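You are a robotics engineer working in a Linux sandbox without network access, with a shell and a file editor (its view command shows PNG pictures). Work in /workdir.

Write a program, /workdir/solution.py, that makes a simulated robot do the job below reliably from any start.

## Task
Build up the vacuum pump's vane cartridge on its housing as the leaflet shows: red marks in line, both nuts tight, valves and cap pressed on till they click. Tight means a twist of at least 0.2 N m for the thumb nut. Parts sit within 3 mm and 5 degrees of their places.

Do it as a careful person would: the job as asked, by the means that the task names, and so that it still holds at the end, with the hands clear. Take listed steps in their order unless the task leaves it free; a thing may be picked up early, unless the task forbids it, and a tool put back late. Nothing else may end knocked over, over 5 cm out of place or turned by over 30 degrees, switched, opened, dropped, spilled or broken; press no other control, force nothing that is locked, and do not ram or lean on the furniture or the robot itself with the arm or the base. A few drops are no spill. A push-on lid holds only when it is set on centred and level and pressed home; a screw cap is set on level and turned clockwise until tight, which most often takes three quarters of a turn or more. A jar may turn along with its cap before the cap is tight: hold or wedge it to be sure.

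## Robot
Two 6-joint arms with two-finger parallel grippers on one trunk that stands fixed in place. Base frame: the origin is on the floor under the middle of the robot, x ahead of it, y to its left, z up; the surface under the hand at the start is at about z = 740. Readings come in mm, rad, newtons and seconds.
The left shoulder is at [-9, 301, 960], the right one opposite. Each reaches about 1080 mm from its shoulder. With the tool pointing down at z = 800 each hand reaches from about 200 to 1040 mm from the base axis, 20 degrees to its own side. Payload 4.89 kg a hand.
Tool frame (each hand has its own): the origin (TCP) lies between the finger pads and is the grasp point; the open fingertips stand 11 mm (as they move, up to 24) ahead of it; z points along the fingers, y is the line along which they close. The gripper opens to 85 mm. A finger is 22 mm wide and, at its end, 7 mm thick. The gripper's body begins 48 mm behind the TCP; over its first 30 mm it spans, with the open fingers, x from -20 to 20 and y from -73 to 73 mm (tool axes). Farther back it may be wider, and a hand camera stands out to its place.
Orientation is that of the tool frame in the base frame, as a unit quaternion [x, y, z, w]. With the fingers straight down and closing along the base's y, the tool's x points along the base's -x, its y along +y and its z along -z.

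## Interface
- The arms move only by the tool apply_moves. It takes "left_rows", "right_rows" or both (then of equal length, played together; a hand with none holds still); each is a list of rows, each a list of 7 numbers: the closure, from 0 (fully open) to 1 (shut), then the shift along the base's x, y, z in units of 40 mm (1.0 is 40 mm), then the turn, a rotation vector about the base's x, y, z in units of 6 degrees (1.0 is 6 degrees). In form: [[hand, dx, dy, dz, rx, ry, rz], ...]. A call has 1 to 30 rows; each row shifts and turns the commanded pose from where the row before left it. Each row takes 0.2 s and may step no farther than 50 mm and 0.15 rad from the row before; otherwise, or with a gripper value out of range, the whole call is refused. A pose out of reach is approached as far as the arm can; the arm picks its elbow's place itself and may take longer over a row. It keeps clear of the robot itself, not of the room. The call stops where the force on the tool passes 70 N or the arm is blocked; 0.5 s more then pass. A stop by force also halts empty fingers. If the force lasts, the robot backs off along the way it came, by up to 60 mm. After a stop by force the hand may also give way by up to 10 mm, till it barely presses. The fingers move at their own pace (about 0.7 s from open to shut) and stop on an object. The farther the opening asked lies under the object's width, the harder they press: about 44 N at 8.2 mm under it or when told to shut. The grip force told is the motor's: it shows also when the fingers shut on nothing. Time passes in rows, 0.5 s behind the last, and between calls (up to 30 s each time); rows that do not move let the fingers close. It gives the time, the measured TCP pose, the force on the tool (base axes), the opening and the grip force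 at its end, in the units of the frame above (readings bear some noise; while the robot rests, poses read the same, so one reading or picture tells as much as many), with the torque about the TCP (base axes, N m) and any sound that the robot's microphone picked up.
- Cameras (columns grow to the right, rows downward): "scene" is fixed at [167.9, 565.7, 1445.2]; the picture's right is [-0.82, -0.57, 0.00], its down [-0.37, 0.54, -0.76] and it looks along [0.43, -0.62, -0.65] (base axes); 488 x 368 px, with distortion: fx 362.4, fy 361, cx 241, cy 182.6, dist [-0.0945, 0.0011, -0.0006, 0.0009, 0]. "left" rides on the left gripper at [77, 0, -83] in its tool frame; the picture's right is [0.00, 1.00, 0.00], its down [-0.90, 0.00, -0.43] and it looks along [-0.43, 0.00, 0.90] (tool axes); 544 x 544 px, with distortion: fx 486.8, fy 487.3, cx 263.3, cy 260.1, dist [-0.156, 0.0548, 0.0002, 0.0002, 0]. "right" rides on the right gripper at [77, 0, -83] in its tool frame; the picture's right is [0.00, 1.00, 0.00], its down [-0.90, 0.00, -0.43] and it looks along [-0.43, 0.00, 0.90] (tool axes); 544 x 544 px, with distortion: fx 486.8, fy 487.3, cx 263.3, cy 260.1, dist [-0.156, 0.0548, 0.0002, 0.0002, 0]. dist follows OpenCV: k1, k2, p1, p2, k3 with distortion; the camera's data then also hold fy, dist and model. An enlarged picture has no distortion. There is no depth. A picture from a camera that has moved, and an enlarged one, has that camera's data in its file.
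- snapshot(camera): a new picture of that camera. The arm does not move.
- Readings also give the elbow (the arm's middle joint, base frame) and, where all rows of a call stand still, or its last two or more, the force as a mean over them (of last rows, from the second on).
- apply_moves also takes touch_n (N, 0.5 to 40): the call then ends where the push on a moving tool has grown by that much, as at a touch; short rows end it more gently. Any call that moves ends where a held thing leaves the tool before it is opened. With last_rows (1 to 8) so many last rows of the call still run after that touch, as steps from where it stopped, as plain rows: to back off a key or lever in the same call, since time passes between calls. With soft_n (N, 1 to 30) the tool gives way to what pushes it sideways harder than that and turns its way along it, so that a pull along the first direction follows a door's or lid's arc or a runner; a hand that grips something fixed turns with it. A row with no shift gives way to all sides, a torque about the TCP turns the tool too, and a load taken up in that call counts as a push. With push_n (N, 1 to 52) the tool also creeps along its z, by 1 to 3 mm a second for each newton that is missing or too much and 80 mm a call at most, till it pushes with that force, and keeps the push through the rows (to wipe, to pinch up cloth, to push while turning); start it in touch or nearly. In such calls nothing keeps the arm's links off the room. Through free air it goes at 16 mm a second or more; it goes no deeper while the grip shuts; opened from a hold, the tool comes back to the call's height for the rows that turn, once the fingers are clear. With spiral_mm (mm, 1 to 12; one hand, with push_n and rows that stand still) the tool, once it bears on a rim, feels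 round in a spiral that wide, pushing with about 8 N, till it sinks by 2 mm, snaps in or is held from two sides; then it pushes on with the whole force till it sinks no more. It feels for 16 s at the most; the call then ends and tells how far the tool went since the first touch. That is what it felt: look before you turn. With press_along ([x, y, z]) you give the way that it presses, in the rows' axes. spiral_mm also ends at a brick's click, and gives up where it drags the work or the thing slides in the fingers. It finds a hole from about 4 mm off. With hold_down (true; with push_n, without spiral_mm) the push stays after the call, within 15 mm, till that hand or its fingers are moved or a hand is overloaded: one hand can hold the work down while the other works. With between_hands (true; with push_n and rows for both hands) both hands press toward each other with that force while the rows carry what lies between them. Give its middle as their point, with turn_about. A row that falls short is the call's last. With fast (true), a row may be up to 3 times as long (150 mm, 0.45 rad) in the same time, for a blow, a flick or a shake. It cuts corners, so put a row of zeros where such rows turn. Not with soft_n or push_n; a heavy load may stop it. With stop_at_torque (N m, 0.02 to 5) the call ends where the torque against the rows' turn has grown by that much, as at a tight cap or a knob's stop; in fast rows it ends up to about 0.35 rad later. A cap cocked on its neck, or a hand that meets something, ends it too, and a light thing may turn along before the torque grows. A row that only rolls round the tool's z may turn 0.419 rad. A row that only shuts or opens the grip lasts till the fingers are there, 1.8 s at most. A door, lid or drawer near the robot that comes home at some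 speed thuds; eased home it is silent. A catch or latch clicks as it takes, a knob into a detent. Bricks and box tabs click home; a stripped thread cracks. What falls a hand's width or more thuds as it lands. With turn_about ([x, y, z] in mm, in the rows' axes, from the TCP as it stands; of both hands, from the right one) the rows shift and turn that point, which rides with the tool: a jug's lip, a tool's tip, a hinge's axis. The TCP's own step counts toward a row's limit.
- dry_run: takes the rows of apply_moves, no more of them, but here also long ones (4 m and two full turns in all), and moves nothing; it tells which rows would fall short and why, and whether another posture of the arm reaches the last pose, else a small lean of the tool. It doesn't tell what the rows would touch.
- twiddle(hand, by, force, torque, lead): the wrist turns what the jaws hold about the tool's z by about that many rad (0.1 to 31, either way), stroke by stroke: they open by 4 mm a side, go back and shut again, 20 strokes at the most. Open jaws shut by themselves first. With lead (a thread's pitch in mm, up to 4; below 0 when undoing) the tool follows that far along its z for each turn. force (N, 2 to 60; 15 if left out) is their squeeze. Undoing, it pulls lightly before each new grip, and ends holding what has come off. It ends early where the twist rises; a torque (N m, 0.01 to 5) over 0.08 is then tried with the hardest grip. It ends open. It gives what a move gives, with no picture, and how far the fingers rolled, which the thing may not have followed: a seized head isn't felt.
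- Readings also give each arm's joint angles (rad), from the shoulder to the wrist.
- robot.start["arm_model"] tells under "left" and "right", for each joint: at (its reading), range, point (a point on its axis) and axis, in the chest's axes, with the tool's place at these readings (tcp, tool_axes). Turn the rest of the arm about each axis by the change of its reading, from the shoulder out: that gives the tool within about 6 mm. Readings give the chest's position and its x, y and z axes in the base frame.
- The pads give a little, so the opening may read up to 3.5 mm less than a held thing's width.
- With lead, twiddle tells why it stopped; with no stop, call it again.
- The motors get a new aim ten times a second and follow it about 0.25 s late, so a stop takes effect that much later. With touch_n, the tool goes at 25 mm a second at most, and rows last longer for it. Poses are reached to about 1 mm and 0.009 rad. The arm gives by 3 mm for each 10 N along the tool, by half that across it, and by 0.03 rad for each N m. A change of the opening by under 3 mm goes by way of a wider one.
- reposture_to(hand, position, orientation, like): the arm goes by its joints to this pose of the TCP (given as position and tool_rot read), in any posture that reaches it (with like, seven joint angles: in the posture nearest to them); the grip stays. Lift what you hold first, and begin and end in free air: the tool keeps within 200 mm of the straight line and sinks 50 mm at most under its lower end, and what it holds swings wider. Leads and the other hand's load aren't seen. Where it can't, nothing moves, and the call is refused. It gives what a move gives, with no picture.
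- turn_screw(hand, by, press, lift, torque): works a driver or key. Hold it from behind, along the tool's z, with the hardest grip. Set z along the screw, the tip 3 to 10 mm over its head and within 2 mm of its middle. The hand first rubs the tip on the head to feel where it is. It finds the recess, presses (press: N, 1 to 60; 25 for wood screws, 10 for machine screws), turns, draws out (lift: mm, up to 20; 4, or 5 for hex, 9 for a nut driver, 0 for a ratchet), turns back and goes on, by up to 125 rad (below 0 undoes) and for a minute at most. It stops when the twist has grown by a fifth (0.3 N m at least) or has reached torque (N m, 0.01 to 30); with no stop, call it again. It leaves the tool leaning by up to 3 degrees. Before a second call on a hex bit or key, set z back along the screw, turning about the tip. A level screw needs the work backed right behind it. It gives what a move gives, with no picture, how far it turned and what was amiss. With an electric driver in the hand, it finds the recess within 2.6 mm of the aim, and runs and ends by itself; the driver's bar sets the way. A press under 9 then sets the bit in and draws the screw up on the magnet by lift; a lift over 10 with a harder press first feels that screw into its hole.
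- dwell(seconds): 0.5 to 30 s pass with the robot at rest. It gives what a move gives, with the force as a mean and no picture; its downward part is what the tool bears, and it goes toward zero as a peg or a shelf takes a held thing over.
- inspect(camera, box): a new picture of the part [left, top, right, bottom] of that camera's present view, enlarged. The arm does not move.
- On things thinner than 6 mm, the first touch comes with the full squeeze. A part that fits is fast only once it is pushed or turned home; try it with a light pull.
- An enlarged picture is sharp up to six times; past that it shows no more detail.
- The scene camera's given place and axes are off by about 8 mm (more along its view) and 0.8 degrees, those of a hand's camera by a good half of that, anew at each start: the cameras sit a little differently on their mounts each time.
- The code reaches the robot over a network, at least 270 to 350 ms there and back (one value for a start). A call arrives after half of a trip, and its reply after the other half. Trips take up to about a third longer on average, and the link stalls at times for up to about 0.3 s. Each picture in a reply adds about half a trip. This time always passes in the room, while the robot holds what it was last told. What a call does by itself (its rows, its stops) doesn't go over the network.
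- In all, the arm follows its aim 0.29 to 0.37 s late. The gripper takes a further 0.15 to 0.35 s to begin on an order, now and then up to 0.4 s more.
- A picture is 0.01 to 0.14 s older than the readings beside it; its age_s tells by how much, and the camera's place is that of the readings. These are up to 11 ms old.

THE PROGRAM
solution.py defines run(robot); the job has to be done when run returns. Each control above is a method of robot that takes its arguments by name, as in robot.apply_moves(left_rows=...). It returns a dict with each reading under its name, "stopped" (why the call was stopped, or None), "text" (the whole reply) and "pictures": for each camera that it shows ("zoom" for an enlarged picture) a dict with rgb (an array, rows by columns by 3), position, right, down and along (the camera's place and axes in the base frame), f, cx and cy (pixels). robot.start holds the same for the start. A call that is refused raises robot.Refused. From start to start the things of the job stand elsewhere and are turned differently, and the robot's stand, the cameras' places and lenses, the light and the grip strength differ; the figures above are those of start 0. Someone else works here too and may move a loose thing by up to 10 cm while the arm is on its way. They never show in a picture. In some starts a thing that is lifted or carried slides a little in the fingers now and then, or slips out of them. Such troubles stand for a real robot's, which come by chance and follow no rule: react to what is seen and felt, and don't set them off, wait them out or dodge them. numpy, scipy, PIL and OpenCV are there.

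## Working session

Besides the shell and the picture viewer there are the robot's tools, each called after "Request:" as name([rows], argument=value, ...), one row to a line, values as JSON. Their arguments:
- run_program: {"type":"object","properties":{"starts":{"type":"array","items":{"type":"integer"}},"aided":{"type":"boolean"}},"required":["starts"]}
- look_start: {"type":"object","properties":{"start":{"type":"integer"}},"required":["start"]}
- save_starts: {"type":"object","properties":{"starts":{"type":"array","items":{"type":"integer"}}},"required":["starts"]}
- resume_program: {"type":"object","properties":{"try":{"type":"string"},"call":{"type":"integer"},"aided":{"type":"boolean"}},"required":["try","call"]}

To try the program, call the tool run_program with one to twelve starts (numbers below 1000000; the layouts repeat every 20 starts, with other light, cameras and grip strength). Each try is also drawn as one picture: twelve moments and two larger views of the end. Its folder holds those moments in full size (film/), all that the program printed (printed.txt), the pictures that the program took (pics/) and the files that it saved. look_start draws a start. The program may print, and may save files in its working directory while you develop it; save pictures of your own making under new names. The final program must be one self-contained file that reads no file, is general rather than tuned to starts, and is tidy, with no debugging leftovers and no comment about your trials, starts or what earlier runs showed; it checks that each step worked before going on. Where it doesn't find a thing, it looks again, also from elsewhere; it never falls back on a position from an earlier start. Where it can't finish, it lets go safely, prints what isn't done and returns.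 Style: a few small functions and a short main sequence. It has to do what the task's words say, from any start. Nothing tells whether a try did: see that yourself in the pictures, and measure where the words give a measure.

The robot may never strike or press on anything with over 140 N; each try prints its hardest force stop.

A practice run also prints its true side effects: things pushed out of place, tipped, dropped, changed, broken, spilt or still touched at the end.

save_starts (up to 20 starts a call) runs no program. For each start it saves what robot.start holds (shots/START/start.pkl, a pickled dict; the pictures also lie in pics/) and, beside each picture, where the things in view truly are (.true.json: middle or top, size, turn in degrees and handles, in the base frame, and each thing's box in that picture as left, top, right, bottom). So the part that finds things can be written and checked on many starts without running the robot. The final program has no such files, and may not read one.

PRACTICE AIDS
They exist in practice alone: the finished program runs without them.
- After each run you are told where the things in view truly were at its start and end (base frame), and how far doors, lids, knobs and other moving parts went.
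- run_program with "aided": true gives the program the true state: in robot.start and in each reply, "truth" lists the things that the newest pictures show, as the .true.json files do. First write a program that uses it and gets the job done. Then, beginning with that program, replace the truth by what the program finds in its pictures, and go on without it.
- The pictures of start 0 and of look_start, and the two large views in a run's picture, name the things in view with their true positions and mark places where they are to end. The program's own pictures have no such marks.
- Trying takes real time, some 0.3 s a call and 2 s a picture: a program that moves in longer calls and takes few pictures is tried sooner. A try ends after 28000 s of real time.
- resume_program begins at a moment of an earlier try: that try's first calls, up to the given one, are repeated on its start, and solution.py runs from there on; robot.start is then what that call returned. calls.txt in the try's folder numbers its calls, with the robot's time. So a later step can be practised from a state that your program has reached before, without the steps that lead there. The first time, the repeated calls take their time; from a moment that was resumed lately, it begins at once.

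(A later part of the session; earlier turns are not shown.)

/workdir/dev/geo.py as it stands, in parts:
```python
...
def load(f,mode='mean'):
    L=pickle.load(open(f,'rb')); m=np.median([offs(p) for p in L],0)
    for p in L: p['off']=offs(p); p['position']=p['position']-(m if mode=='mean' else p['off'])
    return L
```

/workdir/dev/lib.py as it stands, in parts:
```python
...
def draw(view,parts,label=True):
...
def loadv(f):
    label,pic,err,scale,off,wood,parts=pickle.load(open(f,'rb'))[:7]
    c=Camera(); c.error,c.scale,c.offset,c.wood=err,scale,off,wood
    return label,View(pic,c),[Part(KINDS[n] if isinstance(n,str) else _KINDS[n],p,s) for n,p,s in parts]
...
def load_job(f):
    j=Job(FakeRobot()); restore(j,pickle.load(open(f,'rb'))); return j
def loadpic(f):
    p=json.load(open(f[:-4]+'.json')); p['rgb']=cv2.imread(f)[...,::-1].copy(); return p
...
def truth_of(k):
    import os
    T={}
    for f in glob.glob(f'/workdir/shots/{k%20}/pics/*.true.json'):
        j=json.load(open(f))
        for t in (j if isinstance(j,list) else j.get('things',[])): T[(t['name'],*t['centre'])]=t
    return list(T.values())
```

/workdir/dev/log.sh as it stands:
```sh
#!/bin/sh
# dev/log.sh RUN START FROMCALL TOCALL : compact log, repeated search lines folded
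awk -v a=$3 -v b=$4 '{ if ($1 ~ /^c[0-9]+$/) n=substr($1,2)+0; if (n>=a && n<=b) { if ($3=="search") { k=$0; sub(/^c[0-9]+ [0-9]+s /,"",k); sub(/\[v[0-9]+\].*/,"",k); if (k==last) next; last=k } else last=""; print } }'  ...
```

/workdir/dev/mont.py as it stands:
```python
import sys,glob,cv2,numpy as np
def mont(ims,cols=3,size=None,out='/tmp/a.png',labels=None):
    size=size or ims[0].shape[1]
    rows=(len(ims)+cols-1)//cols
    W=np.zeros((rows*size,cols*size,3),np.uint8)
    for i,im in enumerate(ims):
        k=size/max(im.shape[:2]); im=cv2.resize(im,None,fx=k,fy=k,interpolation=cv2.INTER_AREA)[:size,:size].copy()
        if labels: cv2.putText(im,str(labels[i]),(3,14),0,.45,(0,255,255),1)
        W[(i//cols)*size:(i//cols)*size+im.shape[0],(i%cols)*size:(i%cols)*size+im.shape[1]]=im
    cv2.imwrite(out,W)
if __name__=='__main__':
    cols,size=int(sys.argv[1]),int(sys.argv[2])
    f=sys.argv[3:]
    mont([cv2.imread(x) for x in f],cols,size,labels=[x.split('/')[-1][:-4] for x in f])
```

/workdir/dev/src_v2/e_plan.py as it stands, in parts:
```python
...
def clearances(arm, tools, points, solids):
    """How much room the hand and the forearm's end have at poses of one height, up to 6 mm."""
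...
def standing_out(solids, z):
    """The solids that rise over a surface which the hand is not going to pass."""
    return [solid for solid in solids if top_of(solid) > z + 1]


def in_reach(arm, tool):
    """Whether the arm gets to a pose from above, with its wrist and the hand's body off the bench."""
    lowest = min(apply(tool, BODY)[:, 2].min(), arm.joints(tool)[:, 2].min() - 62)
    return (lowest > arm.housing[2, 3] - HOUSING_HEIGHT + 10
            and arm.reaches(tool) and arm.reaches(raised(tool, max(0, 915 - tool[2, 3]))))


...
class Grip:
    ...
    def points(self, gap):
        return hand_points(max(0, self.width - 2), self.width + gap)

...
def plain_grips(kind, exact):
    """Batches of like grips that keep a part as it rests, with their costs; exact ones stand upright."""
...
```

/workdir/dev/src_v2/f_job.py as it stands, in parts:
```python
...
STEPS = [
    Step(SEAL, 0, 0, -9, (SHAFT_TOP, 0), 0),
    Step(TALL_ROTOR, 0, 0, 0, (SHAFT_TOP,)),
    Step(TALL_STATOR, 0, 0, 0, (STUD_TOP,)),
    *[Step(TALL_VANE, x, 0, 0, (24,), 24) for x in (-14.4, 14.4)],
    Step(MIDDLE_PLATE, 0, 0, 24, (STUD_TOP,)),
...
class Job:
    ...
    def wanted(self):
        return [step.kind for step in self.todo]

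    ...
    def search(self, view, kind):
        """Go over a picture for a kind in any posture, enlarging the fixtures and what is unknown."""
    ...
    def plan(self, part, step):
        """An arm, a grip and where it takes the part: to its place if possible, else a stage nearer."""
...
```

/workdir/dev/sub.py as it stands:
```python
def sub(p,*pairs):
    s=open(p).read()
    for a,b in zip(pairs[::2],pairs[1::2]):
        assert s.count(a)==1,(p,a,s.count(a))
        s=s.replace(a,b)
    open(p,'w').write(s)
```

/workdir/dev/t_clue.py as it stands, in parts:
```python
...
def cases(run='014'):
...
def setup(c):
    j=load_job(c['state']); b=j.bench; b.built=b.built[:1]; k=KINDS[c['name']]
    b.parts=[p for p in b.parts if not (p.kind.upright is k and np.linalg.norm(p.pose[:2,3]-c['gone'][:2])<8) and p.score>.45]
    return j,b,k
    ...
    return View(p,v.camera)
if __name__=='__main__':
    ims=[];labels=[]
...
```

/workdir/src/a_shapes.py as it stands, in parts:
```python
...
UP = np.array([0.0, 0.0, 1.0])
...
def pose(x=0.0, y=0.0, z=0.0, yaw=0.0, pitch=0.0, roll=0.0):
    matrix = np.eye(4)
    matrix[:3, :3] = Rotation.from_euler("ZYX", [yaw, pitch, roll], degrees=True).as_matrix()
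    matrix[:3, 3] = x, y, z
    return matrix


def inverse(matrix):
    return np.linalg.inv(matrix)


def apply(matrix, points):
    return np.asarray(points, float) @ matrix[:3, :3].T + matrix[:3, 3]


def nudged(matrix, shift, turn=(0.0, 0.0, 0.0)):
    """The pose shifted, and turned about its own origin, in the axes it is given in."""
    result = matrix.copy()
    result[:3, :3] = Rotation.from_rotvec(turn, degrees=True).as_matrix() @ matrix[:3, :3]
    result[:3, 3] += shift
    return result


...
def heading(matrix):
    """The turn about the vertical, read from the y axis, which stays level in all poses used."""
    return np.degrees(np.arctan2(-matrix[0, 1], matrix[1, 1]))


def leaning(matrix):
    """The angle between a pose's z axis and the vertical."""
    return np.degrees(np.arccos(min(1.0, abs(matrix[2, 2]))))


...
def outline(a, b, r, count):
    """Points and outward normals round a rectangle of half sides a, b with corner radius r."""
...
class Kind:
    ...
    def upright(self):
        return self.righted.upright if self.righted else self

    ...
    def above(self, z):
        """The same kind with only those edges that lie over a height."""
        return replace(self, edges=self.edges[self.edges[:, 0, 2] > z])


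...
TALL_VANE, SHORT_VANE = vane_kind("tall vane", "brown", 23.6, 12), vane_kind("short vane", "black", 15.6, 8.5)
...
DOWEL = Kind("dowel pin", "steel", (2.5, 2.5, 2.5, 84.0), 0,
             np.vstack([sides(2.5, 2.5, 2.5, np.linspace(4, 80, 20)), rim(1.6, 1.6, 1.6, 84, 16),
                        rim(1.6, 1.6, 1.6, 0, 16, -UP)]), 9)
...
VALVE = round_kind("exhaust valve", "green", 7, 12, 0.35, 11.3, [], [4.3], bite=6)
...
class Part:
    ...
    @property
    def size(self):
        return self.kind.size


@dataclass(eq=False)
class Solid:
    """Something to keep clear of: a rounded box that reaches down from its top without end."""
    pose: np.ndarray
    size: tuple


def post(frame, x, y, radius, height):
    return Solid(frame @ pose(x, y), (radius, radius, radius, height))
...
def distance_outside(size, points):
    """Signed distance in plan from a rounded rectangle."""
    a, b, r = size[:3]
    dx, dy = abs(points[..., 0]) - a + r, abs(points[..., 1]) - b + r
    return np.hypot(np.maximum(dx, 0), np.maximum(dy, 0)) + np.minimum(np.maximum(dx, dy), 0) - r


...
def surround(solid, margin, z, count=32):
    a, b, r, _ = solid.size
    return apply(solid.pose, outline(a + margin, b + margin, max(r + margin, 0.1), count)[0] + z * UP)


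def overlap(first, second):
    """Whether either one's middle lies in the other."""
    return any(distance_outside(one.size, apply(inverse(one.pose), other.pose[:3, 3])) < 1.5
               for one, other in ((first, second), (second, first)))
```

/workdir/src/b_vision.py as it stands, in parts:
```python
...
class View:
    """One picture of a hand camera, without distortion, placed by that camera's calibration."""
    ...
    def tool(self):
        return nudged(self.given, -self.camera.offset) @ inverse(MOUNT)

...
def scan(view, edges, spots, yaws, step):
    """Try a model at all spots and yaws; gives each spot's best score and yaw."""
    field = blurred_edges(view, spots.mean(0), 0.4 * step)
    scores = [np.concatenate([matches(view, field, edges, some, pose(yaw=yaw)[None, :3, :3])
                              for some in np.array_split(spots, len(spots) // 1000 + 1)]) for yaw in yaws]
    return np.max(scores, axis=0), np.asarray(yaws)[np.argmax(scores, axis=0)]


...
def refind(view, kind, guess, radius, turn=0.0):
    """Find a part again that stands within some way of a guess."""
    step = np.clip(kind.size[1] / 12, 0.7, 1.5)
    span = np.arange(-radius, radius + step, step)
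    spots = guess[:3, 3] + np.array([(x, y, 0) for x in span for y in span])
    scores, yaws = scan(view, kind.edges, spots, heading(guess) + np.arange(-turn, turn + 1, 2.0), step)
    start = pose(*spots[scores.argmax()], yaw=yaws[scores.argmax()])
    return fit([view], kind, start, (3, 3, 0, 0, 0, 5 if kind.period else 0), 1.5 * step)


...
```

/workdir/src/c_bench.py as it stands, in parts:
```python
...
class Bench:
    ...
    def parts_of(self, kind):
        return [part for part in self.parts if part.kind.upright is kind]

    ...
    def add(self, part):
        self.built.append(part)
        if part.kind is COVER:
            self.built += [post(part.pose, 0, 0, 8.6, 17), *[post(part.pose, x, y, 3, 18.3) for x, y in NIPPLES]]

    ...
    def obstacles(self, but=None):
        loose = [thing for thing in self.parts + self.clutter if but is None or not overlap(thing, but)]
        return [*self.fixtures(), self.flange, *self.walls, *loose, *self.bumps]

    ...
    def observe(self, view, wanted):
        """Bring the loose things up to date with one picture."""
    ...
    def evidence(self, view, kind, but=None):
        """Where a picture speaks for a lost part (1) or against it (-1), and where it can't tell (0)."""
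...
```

View /tmp/a.png

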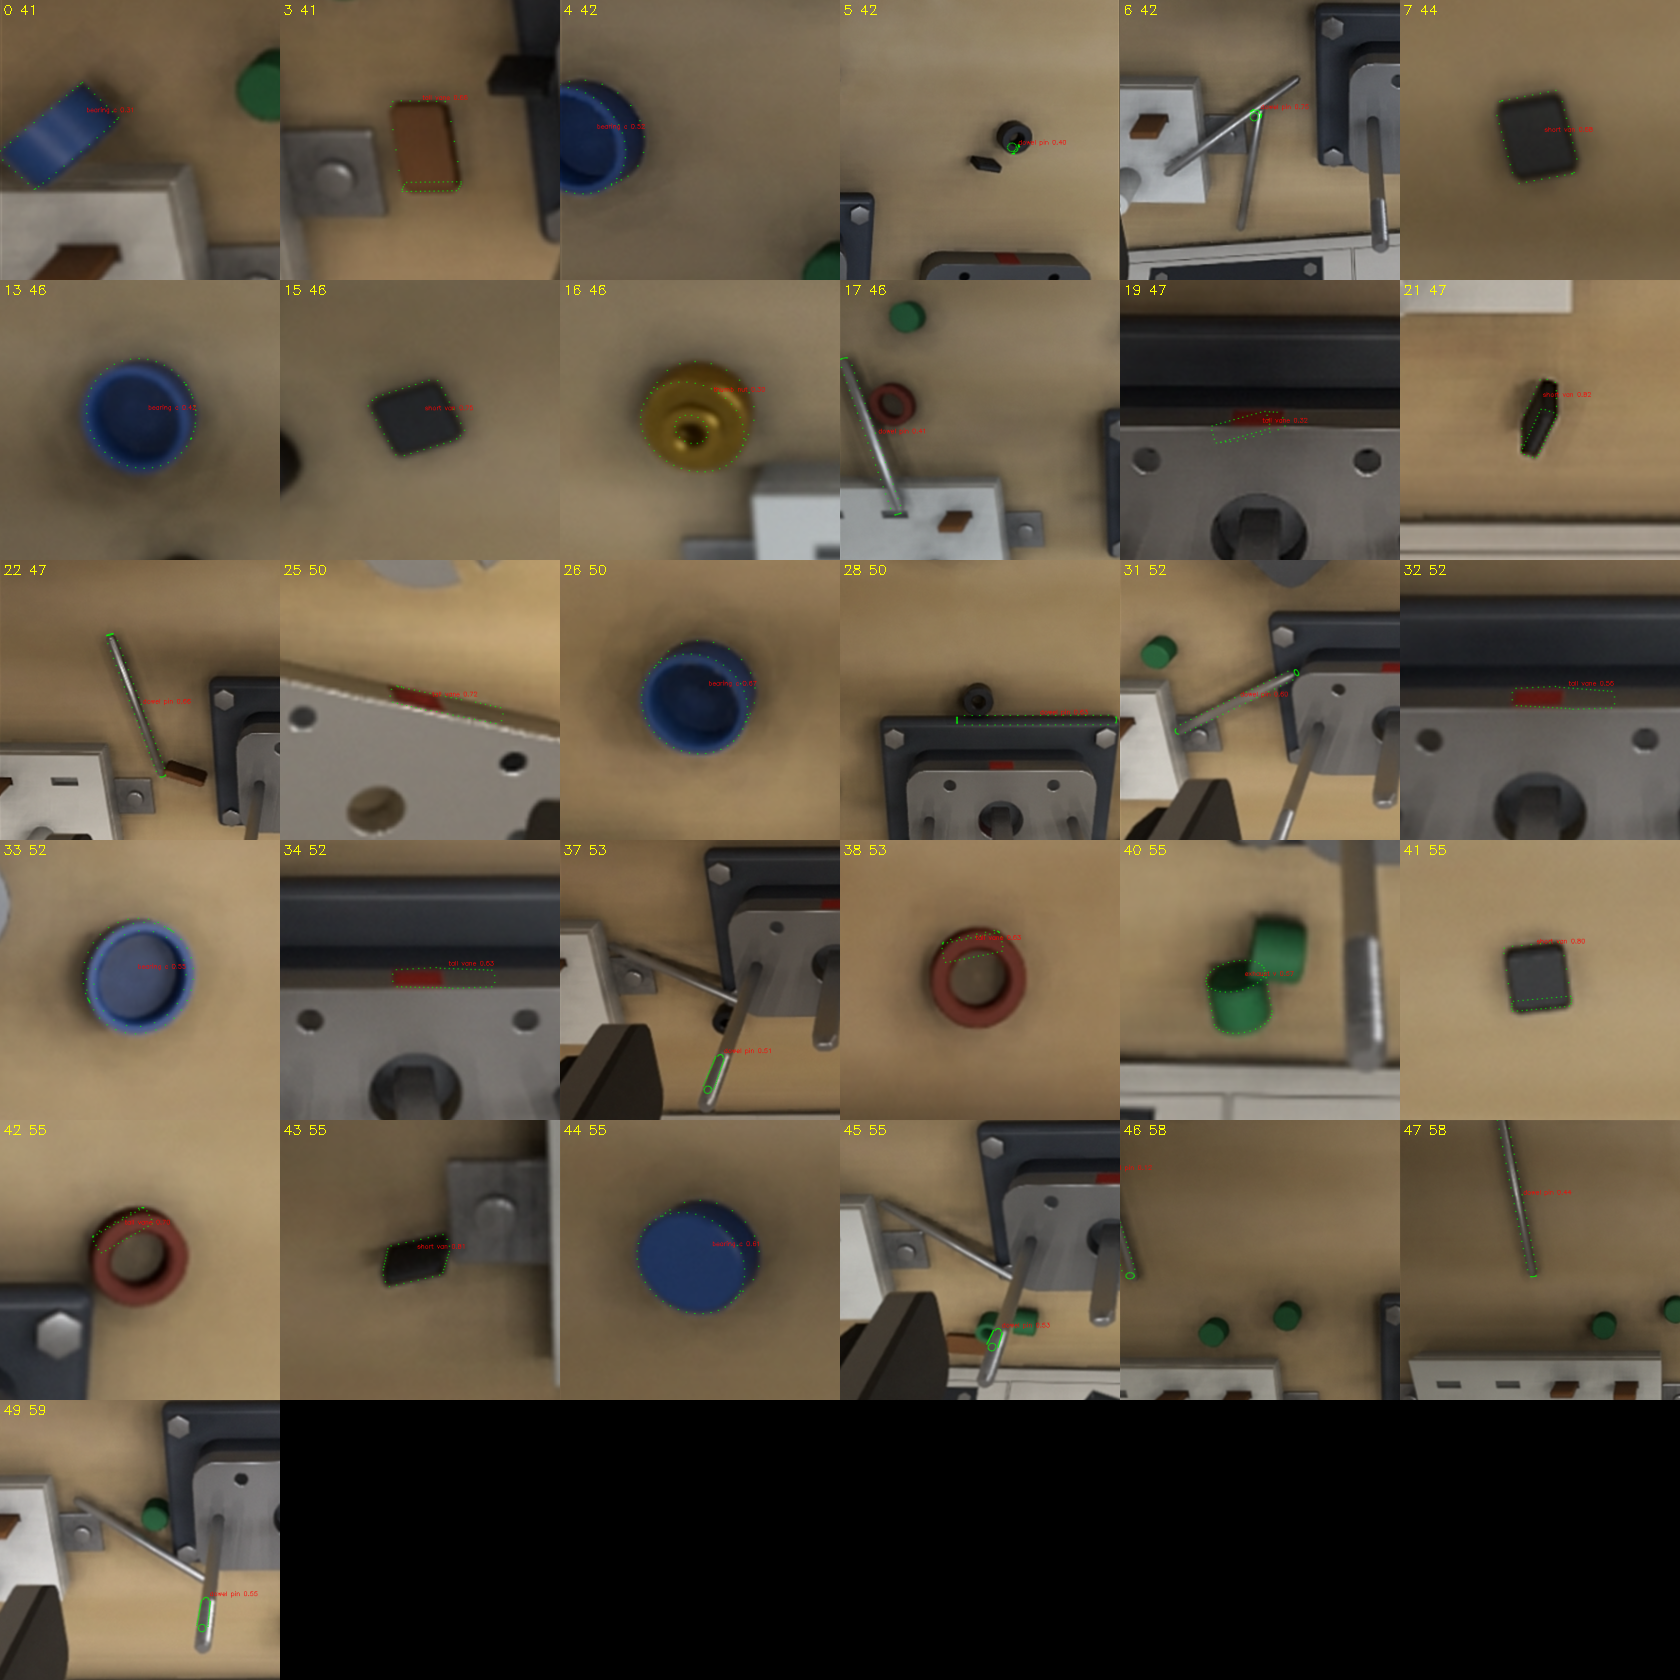

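```bash
cd /workdir; export OMP_NUM_THREADS=1 OPENBLAS_NUM_THREADS=1; dev/log.sh 014 50 0 120 220; cat > /tmp/t.py <<'E'
exec(open('/workdir/dev/lib.py').read())
j=load_job('runs/014_start50/state_0048.pkl'); b=j.bench
print(b.housing[:3,3], b.leaflet.pose, b.leaflet.size, [w.pose[:3,3] for w in b.walls])
for p in b.parts: print(p.kind.name,p.pose[:3,3],round(p.score,2))
for c in b.clutter: print('cl',c.pose[:3,3],np.array(c.size))
for t in truth_of(10): print(t['name'],t['centre'],t.get('size'))
E
python3 /tmp/t.py
```

```text
c27 45s right housing [716.19 -59.86 779.57] -89.78 0.70 
c48 82s left housing [715.99 -59.92 779.54] -90.00 0.74 
c48 82s parts [('dowel pin', 764, -224, 1.0), ('dowel pin', 764, -296, 1.0), ('tall vane', 727, -206, 0.9), ('tall vane', 728, -242, 0.9), ('short vane', 524, -299, 0.89), ('exhaust valve', 895, -297, 0.88), ('exhaust va
c48 82s == step 0 shaft seal 
c48 82s == TEST exhaust valve 
c51 120s plan (7, 7, 7, 12) [ 895.94 -298.29 739.57] -0.00 right None None 
there is no room to take the exhaust valve
c55 155s plan (7, 7, 7, 12) [ 684.06 -222.46 739.57] -0.00 right plain direct 
c57 158s look exhaust valve 12 right [ 684.06 -222.46 739.57] [0.28 0.29 0. ] 0.93 [v1]
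c60 163s gripped 14.00 room 6.00 grip [ 0. 0. 30.2] 0 27 slip [-0.56 0.01 0.23] 
c61 165s ! apply_moves [('heard', 'thud')] 
c61 165s DROPPED exhaust valve 3 [ 702.6 -151.5 909.7] 
c65 170s RESULT exhaust valve NOTFOUND 87 [([896.0, -299.0, 746.0], 0)] 
c65 170s == step 0 shaft seal 
c65 170s == TEST tall rotor 
c67 173s plan (17.7, 17.7, 17.7, 23.8) [692.83 106.6 739.57] 14.80 right plain direct 
c69 177s look tall rotor 23.80 right [692.83 106.6 739.57] [0.4 0.56 0. ] 0.67 [v2]
c73 184s gripped 36.10 room 6.00 grip [ 0. -0. 34.93] 0 48.40 slip [0.92 0.32 0.2 ] 
c74 187s ! apply_moves [('heard', 'thud')] 
c74 187s DROPPED tall rotor 6 [704.9 24.9 915.3] 
c78 193s search tall rotor [((17.7, 17.7, 17.7, 23.8), ([700., 55., 740.]), 0.84)] [v3] T:[([700.0, 55.0, 752.0], 0)]
c81 198s plan (17.7, 17.7, 17.7, 23.8) [700.33 55.38 739.57] 31.32 right plain direct 
c83 204s look tall rotor 23.80 right [700.33 55.38 739.57] [0.4 0.31 0. ] 0.72 [v4]
c85 207s RESULT tall rotor OK 37 [([700.0, 55.0, 752.0], 0)] 
c85 207s == step 0 shaft seal 
c85 207s == TEST short rotor 
c88 214s plan (17.7, 17.7, 17.7, 15.8) [696.17 299.78 739.57] 7.02 left plain direct 
c90 218s look short rotor 15.80 left [696.17 299.78 739.57] [0.82 0.31 0. ] 0.70 [v5]
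c93 224s gripped 35.30 room 6.00 grip [ 0. 0. 26.93] 0 48.40 slip [ 0.22 1.05 -0.28] 
c94 227s ! apply_moves [('heard', 'thud')] 
c94 227s DROPPED short rotor 5 [704.3 177.9 908.8] 
c98 232s search short rotor [((17.7, 17.7, 17.7, 15.8), ([692., 253., 740.]), 0.78)] [v6] T:[([693.0, 253.0, 748.0], 0)]
c101 237s plan (17.7, 17.7, 17.7, 15.8) [692.72 252.87 739.57] 0.84 left plain direct 
c103 242s look short rotor 15.80 left [692.72 252.87 739.57] [ 0.05 -0.23 0. ] 0.71 [v7]
c105 245s RESULT short rotor OK 38 [([693.0, 253.0, 748.0], 0)] 
c105 245s == step 0 shaft seal 
c105 245s == TEST tall vane 
c108 253s plan (6.25, 1.95, 0.5, 23.6) [ 727.96 -206.27 751.57] -89.76 right plain direct 
c110 258s look tall vane 23.60 right [ 727.96 -206.27 751.57] [-0.03 -3.76 0. ] 0.67 [v8]
c114 264s gripped 4.00 room -0.36 grip [ 4. -0. 35.61] 0 16.90 slip [-0.24 -0.02 -0.18] 
c115 267s ! apply_moves [('heard', 'thud')] 
c115 267s DROPPED tall vane 6 [715.4 -42.5 917. ] 
c119 274s search tall vane [((6.25, 1.95, 0.5, 23.6), ([ 728., -242., 752.]), 0.9)] [v9] T:[([729.0, -168.0, 744.0], 90), ([728.0, -242.0, 764.0], 0)]
[716.19 -59.86 779.57] [[   0.      0.5    -0.87 1099.4 ]
 [  -1.      0.     -0.    -60.39]
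 [   0.      0.87    0.5   778.13]
 [   0.      0.      0.      1.  ]] (209.0, 160.0, 0.5, 200) [array([1144.  ,    0.  ,  739.57]), array([   0.  , -692.  ,  739.57])]
dowel pin [ 764.04 -224.11  751.97] 1.0
dowel pin [ 764.34 -296.11  751.97] 1.0
tall vane [ 727.96 -206.27  751.57] 0.9
tall vane [ 728.11 -242.27  751.57] 0.9
short vane [ 524.11 -299.37  739.57] 0.89
exhaust valve [ 895.94 -297.79  739.57] 0.88
exhaust valve [ 684.77 -222.41  739.57] 0.88
short rotor [696.16 299.45 739.57] 0.85
bearing cap [ 632.94 -294.58  739.57] 0.85
short stator [515.23  78.1  739.57] 0.84
tall rotor [692.78 106.6  739.57] 0.83
spacer collar [ 553.35 -353.57  739.57] 0.82
middle plate [784.77  56.67 739.57] 0.81
spacer collar [661.59 -71.39 739.57] 0.81
end cover [ 544.52 -105.3   739.57] 0.8
tall stator [849.25 227.24 739.57] 0.8
thumb nut [ 506.01 -384.67  739.57] 0.77
thumb nut [785.58 -52.17 739.57] 0.73
short vane [ 583.28 -329.19  739.57] 0.7
shaft seal [ 527.13 -207.22  739.57] 0.68
cl [695.18 417.07 739.57] [24.28 24.83  1.   60.  ]
cl [679.75 499.92 739.57] [34.66 32.77  1.   60.  ]
cl [577.97 498.21 739.57] [24.98 25.43  1.   60.  ]
cl [577.41 402.38 739.57] [22.88 24.52  1.   60.  ]
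cl [683.83 383.83 739.57] [19.68  8.01  1.   24.04]
cl [682.68 420.85 739.57] [24.8  15.65  1.   46.95]
shaft seal [527.0, -207.0, 744.0] [22.0, 22.0, 8.0]
tall rotor [693.0, 107.0, 752.0] [35.0, 35.0, 24.0]
tall stator [850.0, 227.0, 752.0] [96.0, 58.0, 24.0]
tall vane [728.0, -206.0, 764.0] [13.0, 4.0, 24.0]
tall vane [728.0, -242.0, 764.0] [13.0, 4.0, 24.0]
short rotor [697.0, 300.0, 748.0] [35.0, 35.0, 16.0]
short stator [515.0, 78.0, 748.0] [96.0, 58.0, 16.0]
short vane [583.0, -329.0, 748.0] [13.0, 4.0, 16.0]
short vane [524.0, -299.0, 748.0] [13.0, 4.0, 16.0]
middle plate [785.0, 57.0, 745.0] [96.0, 58.0, 10.0]
end cover [545.0, -105.0, 749.0] [96.0, 58.0, 19.0]
dowel pin [764.0, -224.0, 794.0] [5.0, 5.0, 84.0]
spacer collar [553.0, -354.0, 745.0] [16.0, 16.0, 10.0]
dowel pin [764.0, -296.0, 794.0] [5.0, 5.0, 84.0]
spacer collar [662.0, -71.0, 745.0] [16.0, 16.0, 10.0]
thumb nut [786.0, -52.0, 747.0] [25.0, 25.0, 15.0]
```

```bash
cd /workdir; export OMP_NUM_THREADS=1 OPENBLAS_NUM_THREADS=1; grep -h " look " runs/01[34]_*/printed.txt | python3 -c "
import sys,re,collections
import numpy as np
D=collections.defaultdict(list)
for l in sys.stdin:
    m=re.match(r'\S+ \S+ look (\D+) (\S+) (\w+) \[(.*?)\] \[(.*?)\] (\S+)',l)
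    if m: D[m[1]+m[2]].append([*map(float,m[5].split()),float(m[6])])
for k,v in D.items():
    v=np.array(v); d=np.hypot(v[:,0],v[:,1]); print(k,len(v),'off',np.sort(d)[::-1][:5].round(1),'score',np.sort(v[:,3])[:6],np.median(v[:,3]))
"; python3 dev/mont.py 2 544 runs/014_start50/v008.jpg runs/014_start47/v0*.jpg >/dev/null; python3 dev/mont.py 1 544 runs/014_start50/v008.jpg
```

```text
shaft seal8 7 off [0.7 0.7 0.6 0.6 0.6] score [0.87 0.88 0.9  0.9  0.9  0.93] 0.9
tall rotor23.80 7 off [0.9 0.8 0.7 0.7 0.5] score [0.63 0.66 0.66 0.67 0.7  0.72] 0.67
tall stator24.00 13 off [1.9 0.9 0.8 0.7 0.7] score [0.55 0.57 0.57 0.58 0.6  0.61] 0.65
tall vane23.60 24 off [5.  5.  5.  4.5 3.8] score [0.11 0.28 0.31 0.33 0.34 0.39] 0.79
middle plate10.00 10 off [1.  0.8 0.7 0.6 0.6] score [0.69 0.69 0.7  0.71 0.72 0.72] 0.72
short rotor15.80 14 off [1.1 0.9 0.8 0.7 0.7] score [0.6  0.63 0.69 0.7  0.7  0.71] 0.72
short stator16.00 5 off [10.4  0.7  0.4  0.3  0.2] score [0.05 0.64 0.69 0.73 0.73] 0.69
short vane15.60 22 off [5.9 4.6 3.9 1.8 1.6] score [0.09 0.2  0.28 0.71 0.72 0.73] 0.855
end cover12.00 3 off [0.6 0.6 0.5] score [0.61 0.61 0.7 ] 0.61
dowel pin84.00 21 off [6.  5.4 4.2 3.8 2.3] score [0.19 0.19 0.2  0.22 0.44 0.48] 0.57
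spacer collar10 12 off [0.9 0.9 0.6 0.6 0.5] score [0.79 0.79 0.8  0.81 0.82 0.84] 0.845
thumb nut15 18 off [1.  0.8 0.8 0.8 0.7] score [0.63 0.7  0.7  0.71 0.71 0.73] 0.77
bearing cap12 20 off [3.5 3.3 3.2 3.2 1. ] score [0.19 0.24 0.25 0.27 0.36 0.57] 0.775
exhaust valve12 14 off [5.7 3.6 1.6 1.  0.8] score [0.08 0.13 0.35 0.66 0.89 0.89] 0.91
short vane12.50 1 off [3.6] score [0.33] 0.33
short vane3.90 5 off [0.9 0.8 0.3 0.2 0.2] score [0.53 0.58 0.59 0.6  0.6 ] 0.59
thumb nut24.90 1 off [1.4] score [0.55] 0.55
dowel pin5.00 6 off [5.5 3.9 3.2 3.  2.3] score [0.09 0.11 0.14 0.27 0.29 0.32] 0.20500000000000002
tall vane3.90 1 off [0.5] score [0.52] 0.52
exhaust valve14 1 off [0.2] score [0.6] 0.6
```

View /tmp/a.png

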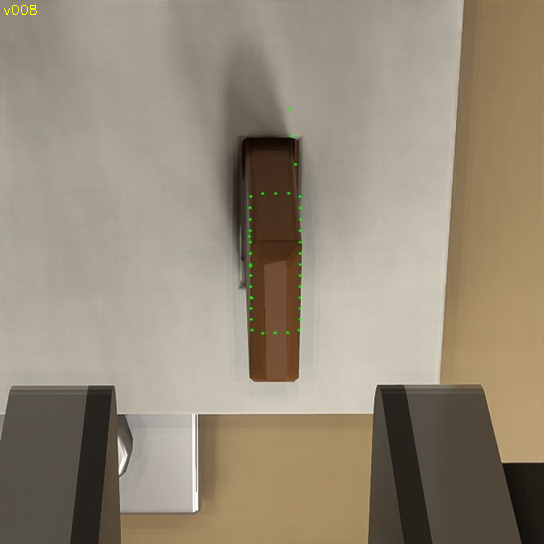

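```bash
cd /workdir; export OMP_NUM_THREADS=1 OPENBLAS_NUM_THREADS=1; cat > dev/t_look.py <<'E'
exec(open('/workdir/dev/lib.py').read())
import re
def looks(runs,pat):
    for d in sorted(glob.glob(f'/workdir/runs/{runs}_*')):
        for l in open(d+'/printed.txt'):
            m=re.match(r'\S+ \S+ look (\D+) (\S+) (\w+) \[(.*?)\] \[(.*?)\] (\S+) \[v(\d+)',l)
            if m and re.search(pat,m[1]+m[2]):
                f=f'{d}/v{int(m[7]):03d}.pkl'; _,v,(p,)=loadv(f); T=pickle.load(open(f,'rb'))[7:]
                g=nudged(p.pose,-np.array([*map(float,m[5].split())]))
                yield f[14:-4],v,p,g,T[0] if T else None
if __name__=='__main__':
  rng=np.random.default_rng(0)
  for f,v,p,g,T in looks('01[34]',sys.argv[1]):
    k=p.kind; sunk=4 if g[2,3]>751 and k is TALL_VANE else 25.6 if k is DOWEL else 0
    t=[np.array(x['centre'][:2])-g[:2,3] for x in T or [] if x['name']==k.name and np.hypot(*(np.array(x['centre'][:2])-g[:2,3]))<10 and not x.get('tilt',0)>5]
    out=[]
    for shape in (k,replace(k,edges=k.all_round)):
        s=refind(v,shape.above(max(sunk-1,k.height-36)),g,4,6 if k.period else 0); out+=[s.pose[:2,3]-g[:2,3],round(s.score,2)]
    print(f,k.name,t[:1],*out)
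E
python3 dev/t_look.py 'vane(23|15)'; cat > /tmp/t.py <<'E'
exec(open('/workdir/dev/lib.py').read())
j=load_job('runs/014_start50/state_0048.pkl'); b=j.bench
p=[p for p in b.parts_of(VALVE) if p.pose[0,3]>800][0]
solids=b.obstacles(p); near=standing_out(solids,p.pose[2,3]); a=j.arms[0]
for cost,grips in plain_grips(VALVE,False):
    g0=grips[0]
    if abs(g0.opened-g0.width-8)>.1 or abs(apply(g0.pose,6*UP)[0])>3: continue
    ok=[g for g in grips if in_reach(a,g.tool(p.pose))]
    r=clearances(a,[g.tool(p.pose) for g in ok],g0.points(8),near) if ok else []
    print(round(cost,1),round(leaning(g0.pose)),g0.pose[:3,3],len(ok),np.sort(r)[::-1][:3])
E
python3 /tmp/t.py
```

```text
013_start23/v010 tall vane [array([ 0.3 , -0.08])] [-0.02 -0.05] 0.79 [-0.12  0.64] 0.91
013_start23/v012 tall vane [array([ 0.33, -0.08])] [0.14 0.25] 0.84 [0.06 0.62] 0.91
013_start23/v024 short vane [array([-0.12,  0.18])] [-0.03  0.43] 0.85 [0.05 0.62] 0.86
013_start23/v027 short vane [] [1.62 3.57] 0.28 [3.96 2.12] 0.43
013_start23/v029 short vane [] [-3.24  5.4 ] 0.08 [-2.57  3.26] 0.09
013_start23/v033 short vane [array([-0.36,  0.09])] [ 0.34 -0.04] 0.9 [ 0.57 -0.04] 0.81
013_start27/v010 tall vane [array([ 0.02, -0.14])] [ 0.07 -0.33] 0.77 [ 0.04 -0.6 ] 0.78
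013_start27/v013 tall vane [array([ 0.05, -0.14])] [0.3  0.14] 0.8 [ 0.23 -0.11] 0.89
013_start27/v027 short vane [array([-0.29,  0.14])] [0.27 0.25] 0.89 [0.48 0.19] 0.9
013_start27/v030 short vane [array([ 0.38, -0.02])] [ 0.4  -0.06] 0.88 [ 0.41 -0.05] 0.88
013_start32/v010 tall vane [array([0.14, 0.65])] [0.24 0.65] 0.79 [0.35 1.38] 0.84
013_start32/v013 tall vane [array([0.21, 0.65])] [0.25 0.86] 0.79 [0.36 1.26] 0.81
013_start32/v032 short vane [array([-0.47,  0.03])] [-0.39 -0.59] 0.81 [-0.37 -0.59] 0.81
013_start32/v034 short vane [array([0.6 , 0.44])] [ 0.32 -0.24] 0.87 [ 0.24 -0.04] 0.87
013_start32/v036 short vane [array([ 0.18, -0.07])] [0.28 0.33] 0.87 [0.33 0.45] 0.89
014_start41/v097 tall vane [array([0.31, 0.32])] [0.21 0.83] 0.83 [0.23 1.18] 0.87
014_start41/v124 tall vane [] [-4.78 -1.82] 0.32 [-3.93 -1.13] 0.43
014_start41/v155 tall vane [] [4.18 2.84] 0.39 [ 4.34 -0.72] 0.37
014_start44/v001 short vane [array([-0.56, -0.  ])] [-0.5   0.97] 0.73 [-0.44  1.07] 0.74
014_start44/v003 short vane [array([ 0.08, -0.52])] [-0.01 -0.9 ] 0.87 [-0.02 -0.75] 0.81
014_start46/v010 short vane [array([-0.39, -0.56])] [-0.12 -0.28] 0.73 [-0.07 -0.54] 0.78
014_start46/v012 short vane [array([ 0.85, -1.19])] [ 1.13 -1.09] 0.91 [ 1.11 -1.04] 0.84
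014_start46/v014 short vane [array([ 0.18, -0.41])] [0.37 0.33] 0.89 [0.43 0.49] 0.89
014_start47/v004 tall vane [array([ 0.47, -0.78])] [ 0.47 -0.67] 0.79 [ 0.44 -0.98] 0.86
014_start47/v018 tall vane [] [-0.5  -0.82] 0.68 [-0.39 -0.49] 0.78
014_start47/v026 short vane [array([-0.23, -0.19])] [ 0.54 -0.21] 0.88 [ 0.38 -0.14] 0.86
014_start47/v028 short vane [array([0.32, 0.36])] [ 0.92 -0.18] 0.86 [ 0.81 -0.1 ] 0.86
014_start50/v008 tall vane [array([0.04, 0.27])] [-0.01 -4.15] 0.68 [0.15 1.08] 0.59
014_start52/v068 tall vane [array([-0.06, -0.26])] [-0.29  0.13] 0.82 [-0.37  0.42] 0.74
014_start52/v103 tall vane [] [-0.67  1.5 ] 0.73 [-0.61  1.13] 0.78
014_start52/v107 tall vane [array([-0.09, -0.25])] [-0.2   0.11] 0.83 [-0.18  0.4 ] 0.83
014_start52/v148 tall vane [] [ 1.32 -0.52] 0.13 [-2.59 -2.62] 0.23
014_start52/v205 tall vane [] [-0.57  1.3 ] 0.65 [-0.79  1.12] 0.63
014_start53/v083 tall vane [array([ 0.43, -0.21])] [0.59 0.66] 0.81 [0.68 0.89] 0.86
014_start53/v119 tall vane [] [-3.19 -3.2 ] 0.3 [-3.23 -2.8 ] 0.23
014_start53/v122 tall vane [array([ 0.43, -0.2 ])] [ 0.09 -0.02] 0.78 [0.18 0.7 ] 0.87
014_start55/v022 short vane [array([0.16, 0.14])] [0.76 0.11] 0.78 [0.76 0.12] 0.75
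014_start55/v024 short vane [] [-0.36  1.09] 0.87 [-0.34  1.  ] 0.83
014_start55/v026 short vane [] [-4.25 -2.44] 0.18 [-4.1  -2.12] 0.26
014_start55/v036 short vane [array([1.26, 0.89])] [1.36 0.64] 0.85 [1.3 0.9] 0.79
014_start55/v037 tall vane [array([0.5 , 1.23])] [0.5  1.26] 0.8 [0.45 1.61] 0.86
014_start55/v045 tall vane [] [2.51 4.34] 0.34 [-1.73 -3.06] 0.36
014_start55/v053 tall vane [] [ 1.87 -0.13] 0.31 [-1.89 -3.53] 0.4
014_start55/v089 tall vane [array([0.66, 1.24])] [0.77 1.37] 0.81 [0.88 1.69] 0.82
014_start55/v090 short vane [array([ 0.06, -0.05])] [ 0.35 -0.31] 0.87 [ 0.32 -0.04] 0.87
014_start55/v092 short vane [] [ 0.1  -1.04] 0.75 [-0.18  0.1 ] 0.83
1.2 0 [ 0.   0.  30.2] 21 [ 0.39  0.04 -9.1 ]
1.8 0 [-2.33  0.   30.2 ] 21 [ 0.38  0.05 -6.84]
1.8 0 [ 2.33  0.   30.2 ] 21 [ 0.4   0.03 -6.84]
2.4 12 [ 1.25  0.   30.07] 21 [6.   5.46 4.63]
2.4 12 [-1.25  0.   30.07] 21 [ 6.    4.62 -6.53]
3.0 12 [-1.03  0.   30.55] 21 [6.   6.   4.79]
3.0 12 [-3.53  0.   29.58] 21 [ 4.61  4.1  -7.06]
3.1 12 [ 3.53  0.   29.58] 21 [4.1  3.79 3.44]
3.1 12 [ 1.03  0.   30.55] 19 [ 6.    4.63 -6.  ]
3.2 0 [ 0.   0.  33.2] 21 [ 1.89  1.54 -9.1 ]
3.4 22 [ 2.25  0.   29.76] 16 [6. 6. 6.]
3.4 22 [-2.25  0.   29.76] 13 [6.   6.   4.34]
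3.8 0 [-2.33  0.   33.2 ] 21 [ 1.88  1.55 -6.84]
3.8 0 [ 2.33  0.   33.2 ] 21 [ 1.9   1.53 -6.84]
4.0 22 [ 0.08  0.   30.64] 16 [6. 6. 6.]
4.0 22 [-4.41  0.   28.89] 13 [6.   6.   3.81]
4.1 22 [ 4.41  0.   28.89] 16 [6. 6. 6.]
4.1 22 [-0.08  0.   30.64] 13 [6.   6.   4.87]
4.2 30 [ 3.35  0.   30.  ] 15 [6.   6.   3.05]
4.2 30 [-3.35  0.   30.  ] 12 [6.   6.   3.05]
4.4 12 [ 1.87  0.   33.  ] 21 [6.   5.46 5.29]
4.4 12 [-1.87  0.   33.  ] 21 [ 6.    6.   -5.03]
4.8 30 [ 1.33  0.   31.17] 15 [6.   6.   4.21]
4.8 30 [-5.37  0.   28.83] 13 [6.   5.95 4.69]
4.8 30 [ 5.37  0.   28.83] 16 [6.   5.95 4.69]
4.8 30 [-1.33  0.   31.17] 12 [6.   6.   4.21]
5.0 12 [-0.41  0.   33.49] 21 [6. 6. 6.]
5.0 12 [-4.15  0.   32.52] 21 [ 6.    4.1  -5.56]
5.1 12 [ 4.15  0.   32.52] 21 [5.29 4.1  3.44]
5.1 12 [ 0.41  0.   33.49] 19 [ 6.   6.  -4.5]
5.4 22 [ 3.37  0.   32.54] 16 [6. 6. 6.]
5.4 22 [-3.37  0.   32.54] 13 [6.   6.   5.84]
6.0 22 [ 1.21  0.   33.42] 16 [6. 6. 6.]
6.1 22 [-1.21  0.   33.42] 13 [6. 6. 6.]
6.2 30 [ 4.5   0.   31.99] 15 [6.   6.   3.38]
6.2 30 [-4.5   0.   31.99] 12 [6.   6.   3.38]
6.8 30 [ 2.48  0.   33.16] 15 [6.   6.   5.14]
6.8 30 [-2.48  0.   33.16] 12 [6.   6.   5.14]
7.4 30 [ 0.46  0.   34.33] 14 [6.   6.   4.54]
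7.4 30 [-0.46  0.   34.33] 11 [6.   6.   4.54]
```

```bash
cd /workdir; export OMP_NUM_THREADS=1 OPENBLAS_NUM_THREADS=1; sed -n 46,56p runs/014_start50/calls.txt | cut -c1-200; ls runs/014_start50/pics | sed -n 44,64p | tr '\n' ' '; cat > /tmp/t.py <<'E'
exec(open('/workdir/dev/lib.py').read())
j=load_job('runs/014_start50/state_0048.pkl'); b=j.bench
for s in STEPS[:18]:
    if s.kind.size[0] > 40: b.add(Part(s.kind, b.housing @ pose(s.x, s.y, s.z)))
p=[p for p in b.parts_of(VALVE) if p.pose[0,3]>800][0]
t=time.time(); a,g,goal=j.plan(p,STEPS[18]); print(a.side,g and g.pose,goal and goal.x,time.time()-t)
fs=sorted(glob.glob('runs/014_start50/pics/*.png')); fs=[f for f in fs if '/000' not in f][23]; print(fs)
v=View(loadpic(fs),j.arms[0].camera); b.observe(v,j.wanted())
for c in b.clutter: print('cl',c.pose[:3,3],np.array(c.size))
for q in b.parts: print(q.kind.name,q.pose[:3,3],round(q.score,2))
mont([draw(v,b.parts)],1)
E
python3 /tmp/t.py
```

```text
46 78.2 s inspect
47 81.8 s apply_moves
48 82.2 s inspect
49 116.3 s apply_moves
50 119.5 s apply_moves
51 119.9 s snapshot
52 151.2 s apply_moves
53 152.7 s apply_moves
54 155.0 s apply_moves
55 155.4 s snapshot
56 157.8 s apply_moves
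050_zoom.png 053_zoom.json 053_zoom.png 055_zoom.json 055_zoom.png 058_zoom.json 058_zoom.png 060_zoom.json 060_zoom.png 064_right.json 064_right.png 069_right.json 069_right.png 071_zoom.json 071_zoom.png 081_right.json 081_right.png 083_right.json 083_right.png 085_zoom.json 085_zoom.png right [[-0.49 -0.85 -0.21  1.25]
 [-0.87  0.5   0.    0.  ]
 [ 0.1   0.18 -0.98 30.07]
 [ 0.    0.    0.    1.  ]] -225.0 5.8165123462677
runs/014_start50/pics/064_right.png
cl [695.18 417.07 739.57] [24.28 24.83  1.   60.  ]
cl [679.75 499.92 739.57] [34.66 32.77  1.   60.  ]
cl [577.97 498.21 739.57] [24.98 25.43  1.   60.  ]
cl [577.41 402.38 739.57] [22.88 24.52  1.   60.  ]
cl [683.83 383.83 739.57] [19.68  8.01  1.   24.04]
cl [682.68 420.85 739.57] [24.8  15.65  1.   46.95]
dowel pin [ 764.04 -224.11  751.97] 1.0
dowel pin [ 764.34 -296.11  751.97] 1.0
tall vane [ 727.96 -206.27  751.57] 0.9
tall vane [ 728.11 -242.27  751.57] 0.9
exhaust valve [ 895.94 -298.33  739.57] 0.89
short vane [ 524.11 -299.37  739.57] 0.89
exhaust valve [ 683.78 -222.77  739.57] 0.88
short rotor [696.16 299.45 739.57] 0.85
bearing cap [ 632.94 -294.58  739.57] 0.85
short stator [515.23  78.1  739.57] 0.84
tall rotor [692.78 106.6  739.57] 0.83
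spacer collar [ 553.35 -353.57  739.57] 0.82
middle plate [784.77  56.67 739.57] 0.81
spacer collar [661.59 -71.39 739.57] 0.81
end cover [ 544.52 -105.3   739.57] 0.8
tall stator [849.25 227.24 739.57] 0.8
thumb nut [ 506.01 -384.67  739.57] 0.77
thumb nut [785.58 -52.17 739.57] 0.73
short vane [ 583.28 -329.19  739.57] 0.7
shaft seal [ 527.13 -207.22  739.57] 0.68
exhaust valve [ 887.18 -298.37  739.57] 0.46
```

View /tmp/a.png

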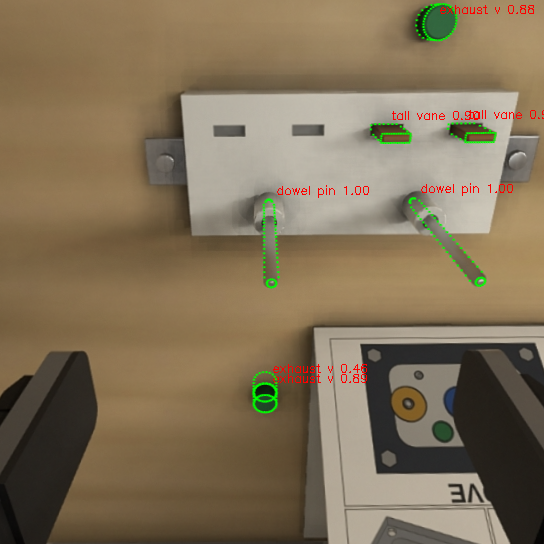

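```bash
cd /workdir; export OMP_NUM_THREADS=1 OPENBLAS_NUM_THREADS=1; python3 - <<'E'
exec(open('dev/sub.py').read())
sub('src/a_shapes.py',
'''    return apply(solid.pose, outline(a + margin, b + margin, max(r + margin, 0.1), count)[0] + z * UP)
''','''    return apply(solid.pose, outline(*[max(v + margin, 0.1) for v in (a, b, r)], count)[0] + z * UP)
''',
'''    a, b, r, _ = solid.size
    return apply(solid.pose, outline(*[max(v + margin, 0.1) for v in (a, b, r)]''','''    return apply(solid.pose, outline(*[max(v + margin, 0.1) for v in solid.size[:3]]''',
'''    """Whether either one's middle lies in the other."""
    return any(distance_outside(one.size, apply(inverse(one.pose), other.pose[:3, 3])) < 1.5
''','''    """Whether either one reaches well into the other."""
    return any(distance_outside(one.size, apply(inverse(one.pose), surround(other, -3.5, 0))).min() < 1.5
''',
'''        return replace(self, edges=self.edges[self.edges[:, 0, 2] > z])
''','''        edges, shell = (some[some[:, 0, 2] > z] for some in (self.edges, self.all_round))
        return replace(self, edges=edges, shell=shell)
''',
'''    def size(self):
        return self.kind.size
''','''    def size(self):
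        return self.kind.size

    @property
    def middle(self):
        return apply(self.pose, self.kind.height / 2 * UP)

    @property
    def body(self):
        """The part in the frame that it has when it stands upright."""
        return Part(self.kind.upright, self.pose @ self.kind.turn)
''')
sub('src/b_vision.py',
'''    scores, yaws = scan(view, kind.edges, spots, heading(guess) + np.arange(-turn, turn + 1, 2.0), step)
''','''    edges = np.vstack([kind.edges, kind.all_round])
    scores, yaws = scan(view, edges, spots, heading(guess) + np.arange(-turn, turn + 1, 2.0), step)
''')
E
python3 dev/t_look.py 'vane(23|15)' | awk '{print}' | cut -c1-110 | grep -v '\[\] ' | sed -n '1,60p'; cat > /tmp/t.py <<'E'
exec(open('/workdir/dev/t_clue.py').read().split("if __name__")[0])
ims=[];labels=[]
for n,c in enumerate(cases()):
    if n not in map(int,sys.argv[1:]): continue
    j,b,k=setup(c); v=loadv(c['views'][0])[1]
    e=b.evidence(v,k); im=v.rgb[...,::-1].copy(); m=im.copy(); m[e>0]=(255,0,255); m[e==0]//=3
    ims+=[im,m]; labels+=[n,n]
mont(ims,4,480,labels=labels)
E
python3 /tmp/t.py 5 19 32 45 46 49
```

```text
013_start23/v010 tall vane [array([ 0.3 , -0.08])] [-0.02 -0.05] 0.8 [-0.12  0.64] 0.91
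013_start23/v012 tall vane [array([ 0.33, -0.08])] [0.14 0.25] 0.84 [0.06 0.62] 0.91
013_start23/v024 short vane [array([-0.12,  0.18])] [-0.03  0.43] 0.85 [0.05 0.62] 0.86
013_start23/v033 short vane [array([-0.36,  0.09])] [ 0.34 -0.04] 0.9 [ 0.57 -0.04] 0.81
013_start27/v010 tall vane [array([ 0.02, -0.14])] [ 0.07 -0.33] 0.77 [ 0.04 -0.6 ] 0.78
013_start27/v013 tall vane [array([ 0.05, -0.14])] [0.3  0.14] 0.8 [ 0.23 -0.11] 0.89
013_start27/v027 short vane [array([-0.29,  0.14])] [0.27 0.25] 0.89 [0.48 0.19] 0.9
013_start27/v030 short vane [array([ 0.38, -0.02])] [ 0.4  -0.06] 0.88 [ 0.41 -0.05] 0.88
013_start32/v010 tall vane [array([0.14, 0.65])] [0.24 0.65] 0.79 [0.35 1.38] 0.84
013_start32/v013 tall vane [array([0.21, 0.65])] [0.25 0.86] 0.79 [0.36 1.26] 0.81
013_start32/v032 short vane [array([-0.47,  0.03])] [-0.39 -0.59] 0.81 [-0.37 -0.59] 0.81
013_start32/v034 short vane [array([0.6 , 0.44])] [ 0.32 -0.24] 0.87 [ 0.24 -0.04] 0.87
013_start32/v036 short vane [array([ 0.18, -0.07])] [0.28 0.33] 0.87 [0.33 0.45] 0.89
014_start41/v097 tall vane [array([0.31, 0.32])] [0.21 0.84] 0.83 [0.23 1.18] 0.87
014_start44/v001 short vane [array([-0.56, -0.  ])] [-0.5   0.97] 0.73 [-0.44  1.07] 0.74
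014_start44/v003 short vane [array([ 0.08, -0.52])] [-0.01 -0.9 ] 0.87 [-0.02 -0.75] 0.81
014_start46/v010 short vane [array([-0.39, -0.56])] [-0.12 -0.28] 0.73 [-0.07 -0.54] 0.78
014_start46/v012 short vane [array([ 0.85, -1.19])] [ 1.13 -1.09] 0.91 [ 1.11 -1.04] 0.84
014_start46/v014 short vane [array([ 0.18, -0.41])] [0.37 0.33] 0.89 [0.43 0.49] 0.89
014_start47/v004 tall vane [array([ 0.47, -0.78])] [ 0.47 -0.67] 0.79 [ 0.44 -0.98] 0.86
014_start47/v026 short vane [array([-0.23, -0.19])] [ 0.54 -0.21] 0.88 [ 0.38 -0.14] 0.86
014_start47/v028 short vane [array([0.32, 0.36])] [ 0.92 -0.18] 0.86 [ 0.81 -0.1 ] 0.86
014_start50/v008 tall vane [array([0.04, 0.27])] [-0.01 -4.15] 0.68 [0.15 1.08] 0.59
014_start52/v068 tall vane [array([-0.06, -0.26])] [-0.29  0.13] 0.82 [-0.37  0.42] 0.74
014_start52/v107 tall vane [array([-0.09, -0.25])] [-0.2   0.11] 0.83 [-0.18  0.4 ] 0.83
014_start53/v083 tall vane [array([ 0.43, -0.21])] [0.58 0.64] 0.81 [0.68 0.89] 0.86
014_start53/v122 tall vane [array([ 0.43, -0.2 ])] [0.1 0.4] 0.8 [0.18 0.7 ] 0.87
014_start55/v022 short vane [array([0.16, 0.14])] [0.76 0.11] 0.78 [0.76 0.12] 0.75
014_start55/v036 short vane [array([1.26, 0.89])] [1.36 0.65] 0.86 [1.3 0.9] 0.79
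014_start55/v037 tall vane [array([0.5 , 1.23])] [0.5  1.26] 0.8 [0.45 1.61] 0.86
014_start55/v089 tall vane [array([0.66, 1.24])] [0.78 1.37] 0.83 [0.88 1.69] 0.82
014_start55/v090 short vane [array([ 0.06, -0.05])] [ 0.35 -0.31] 0.87 [ 0.32 -0.04] 0.87
```

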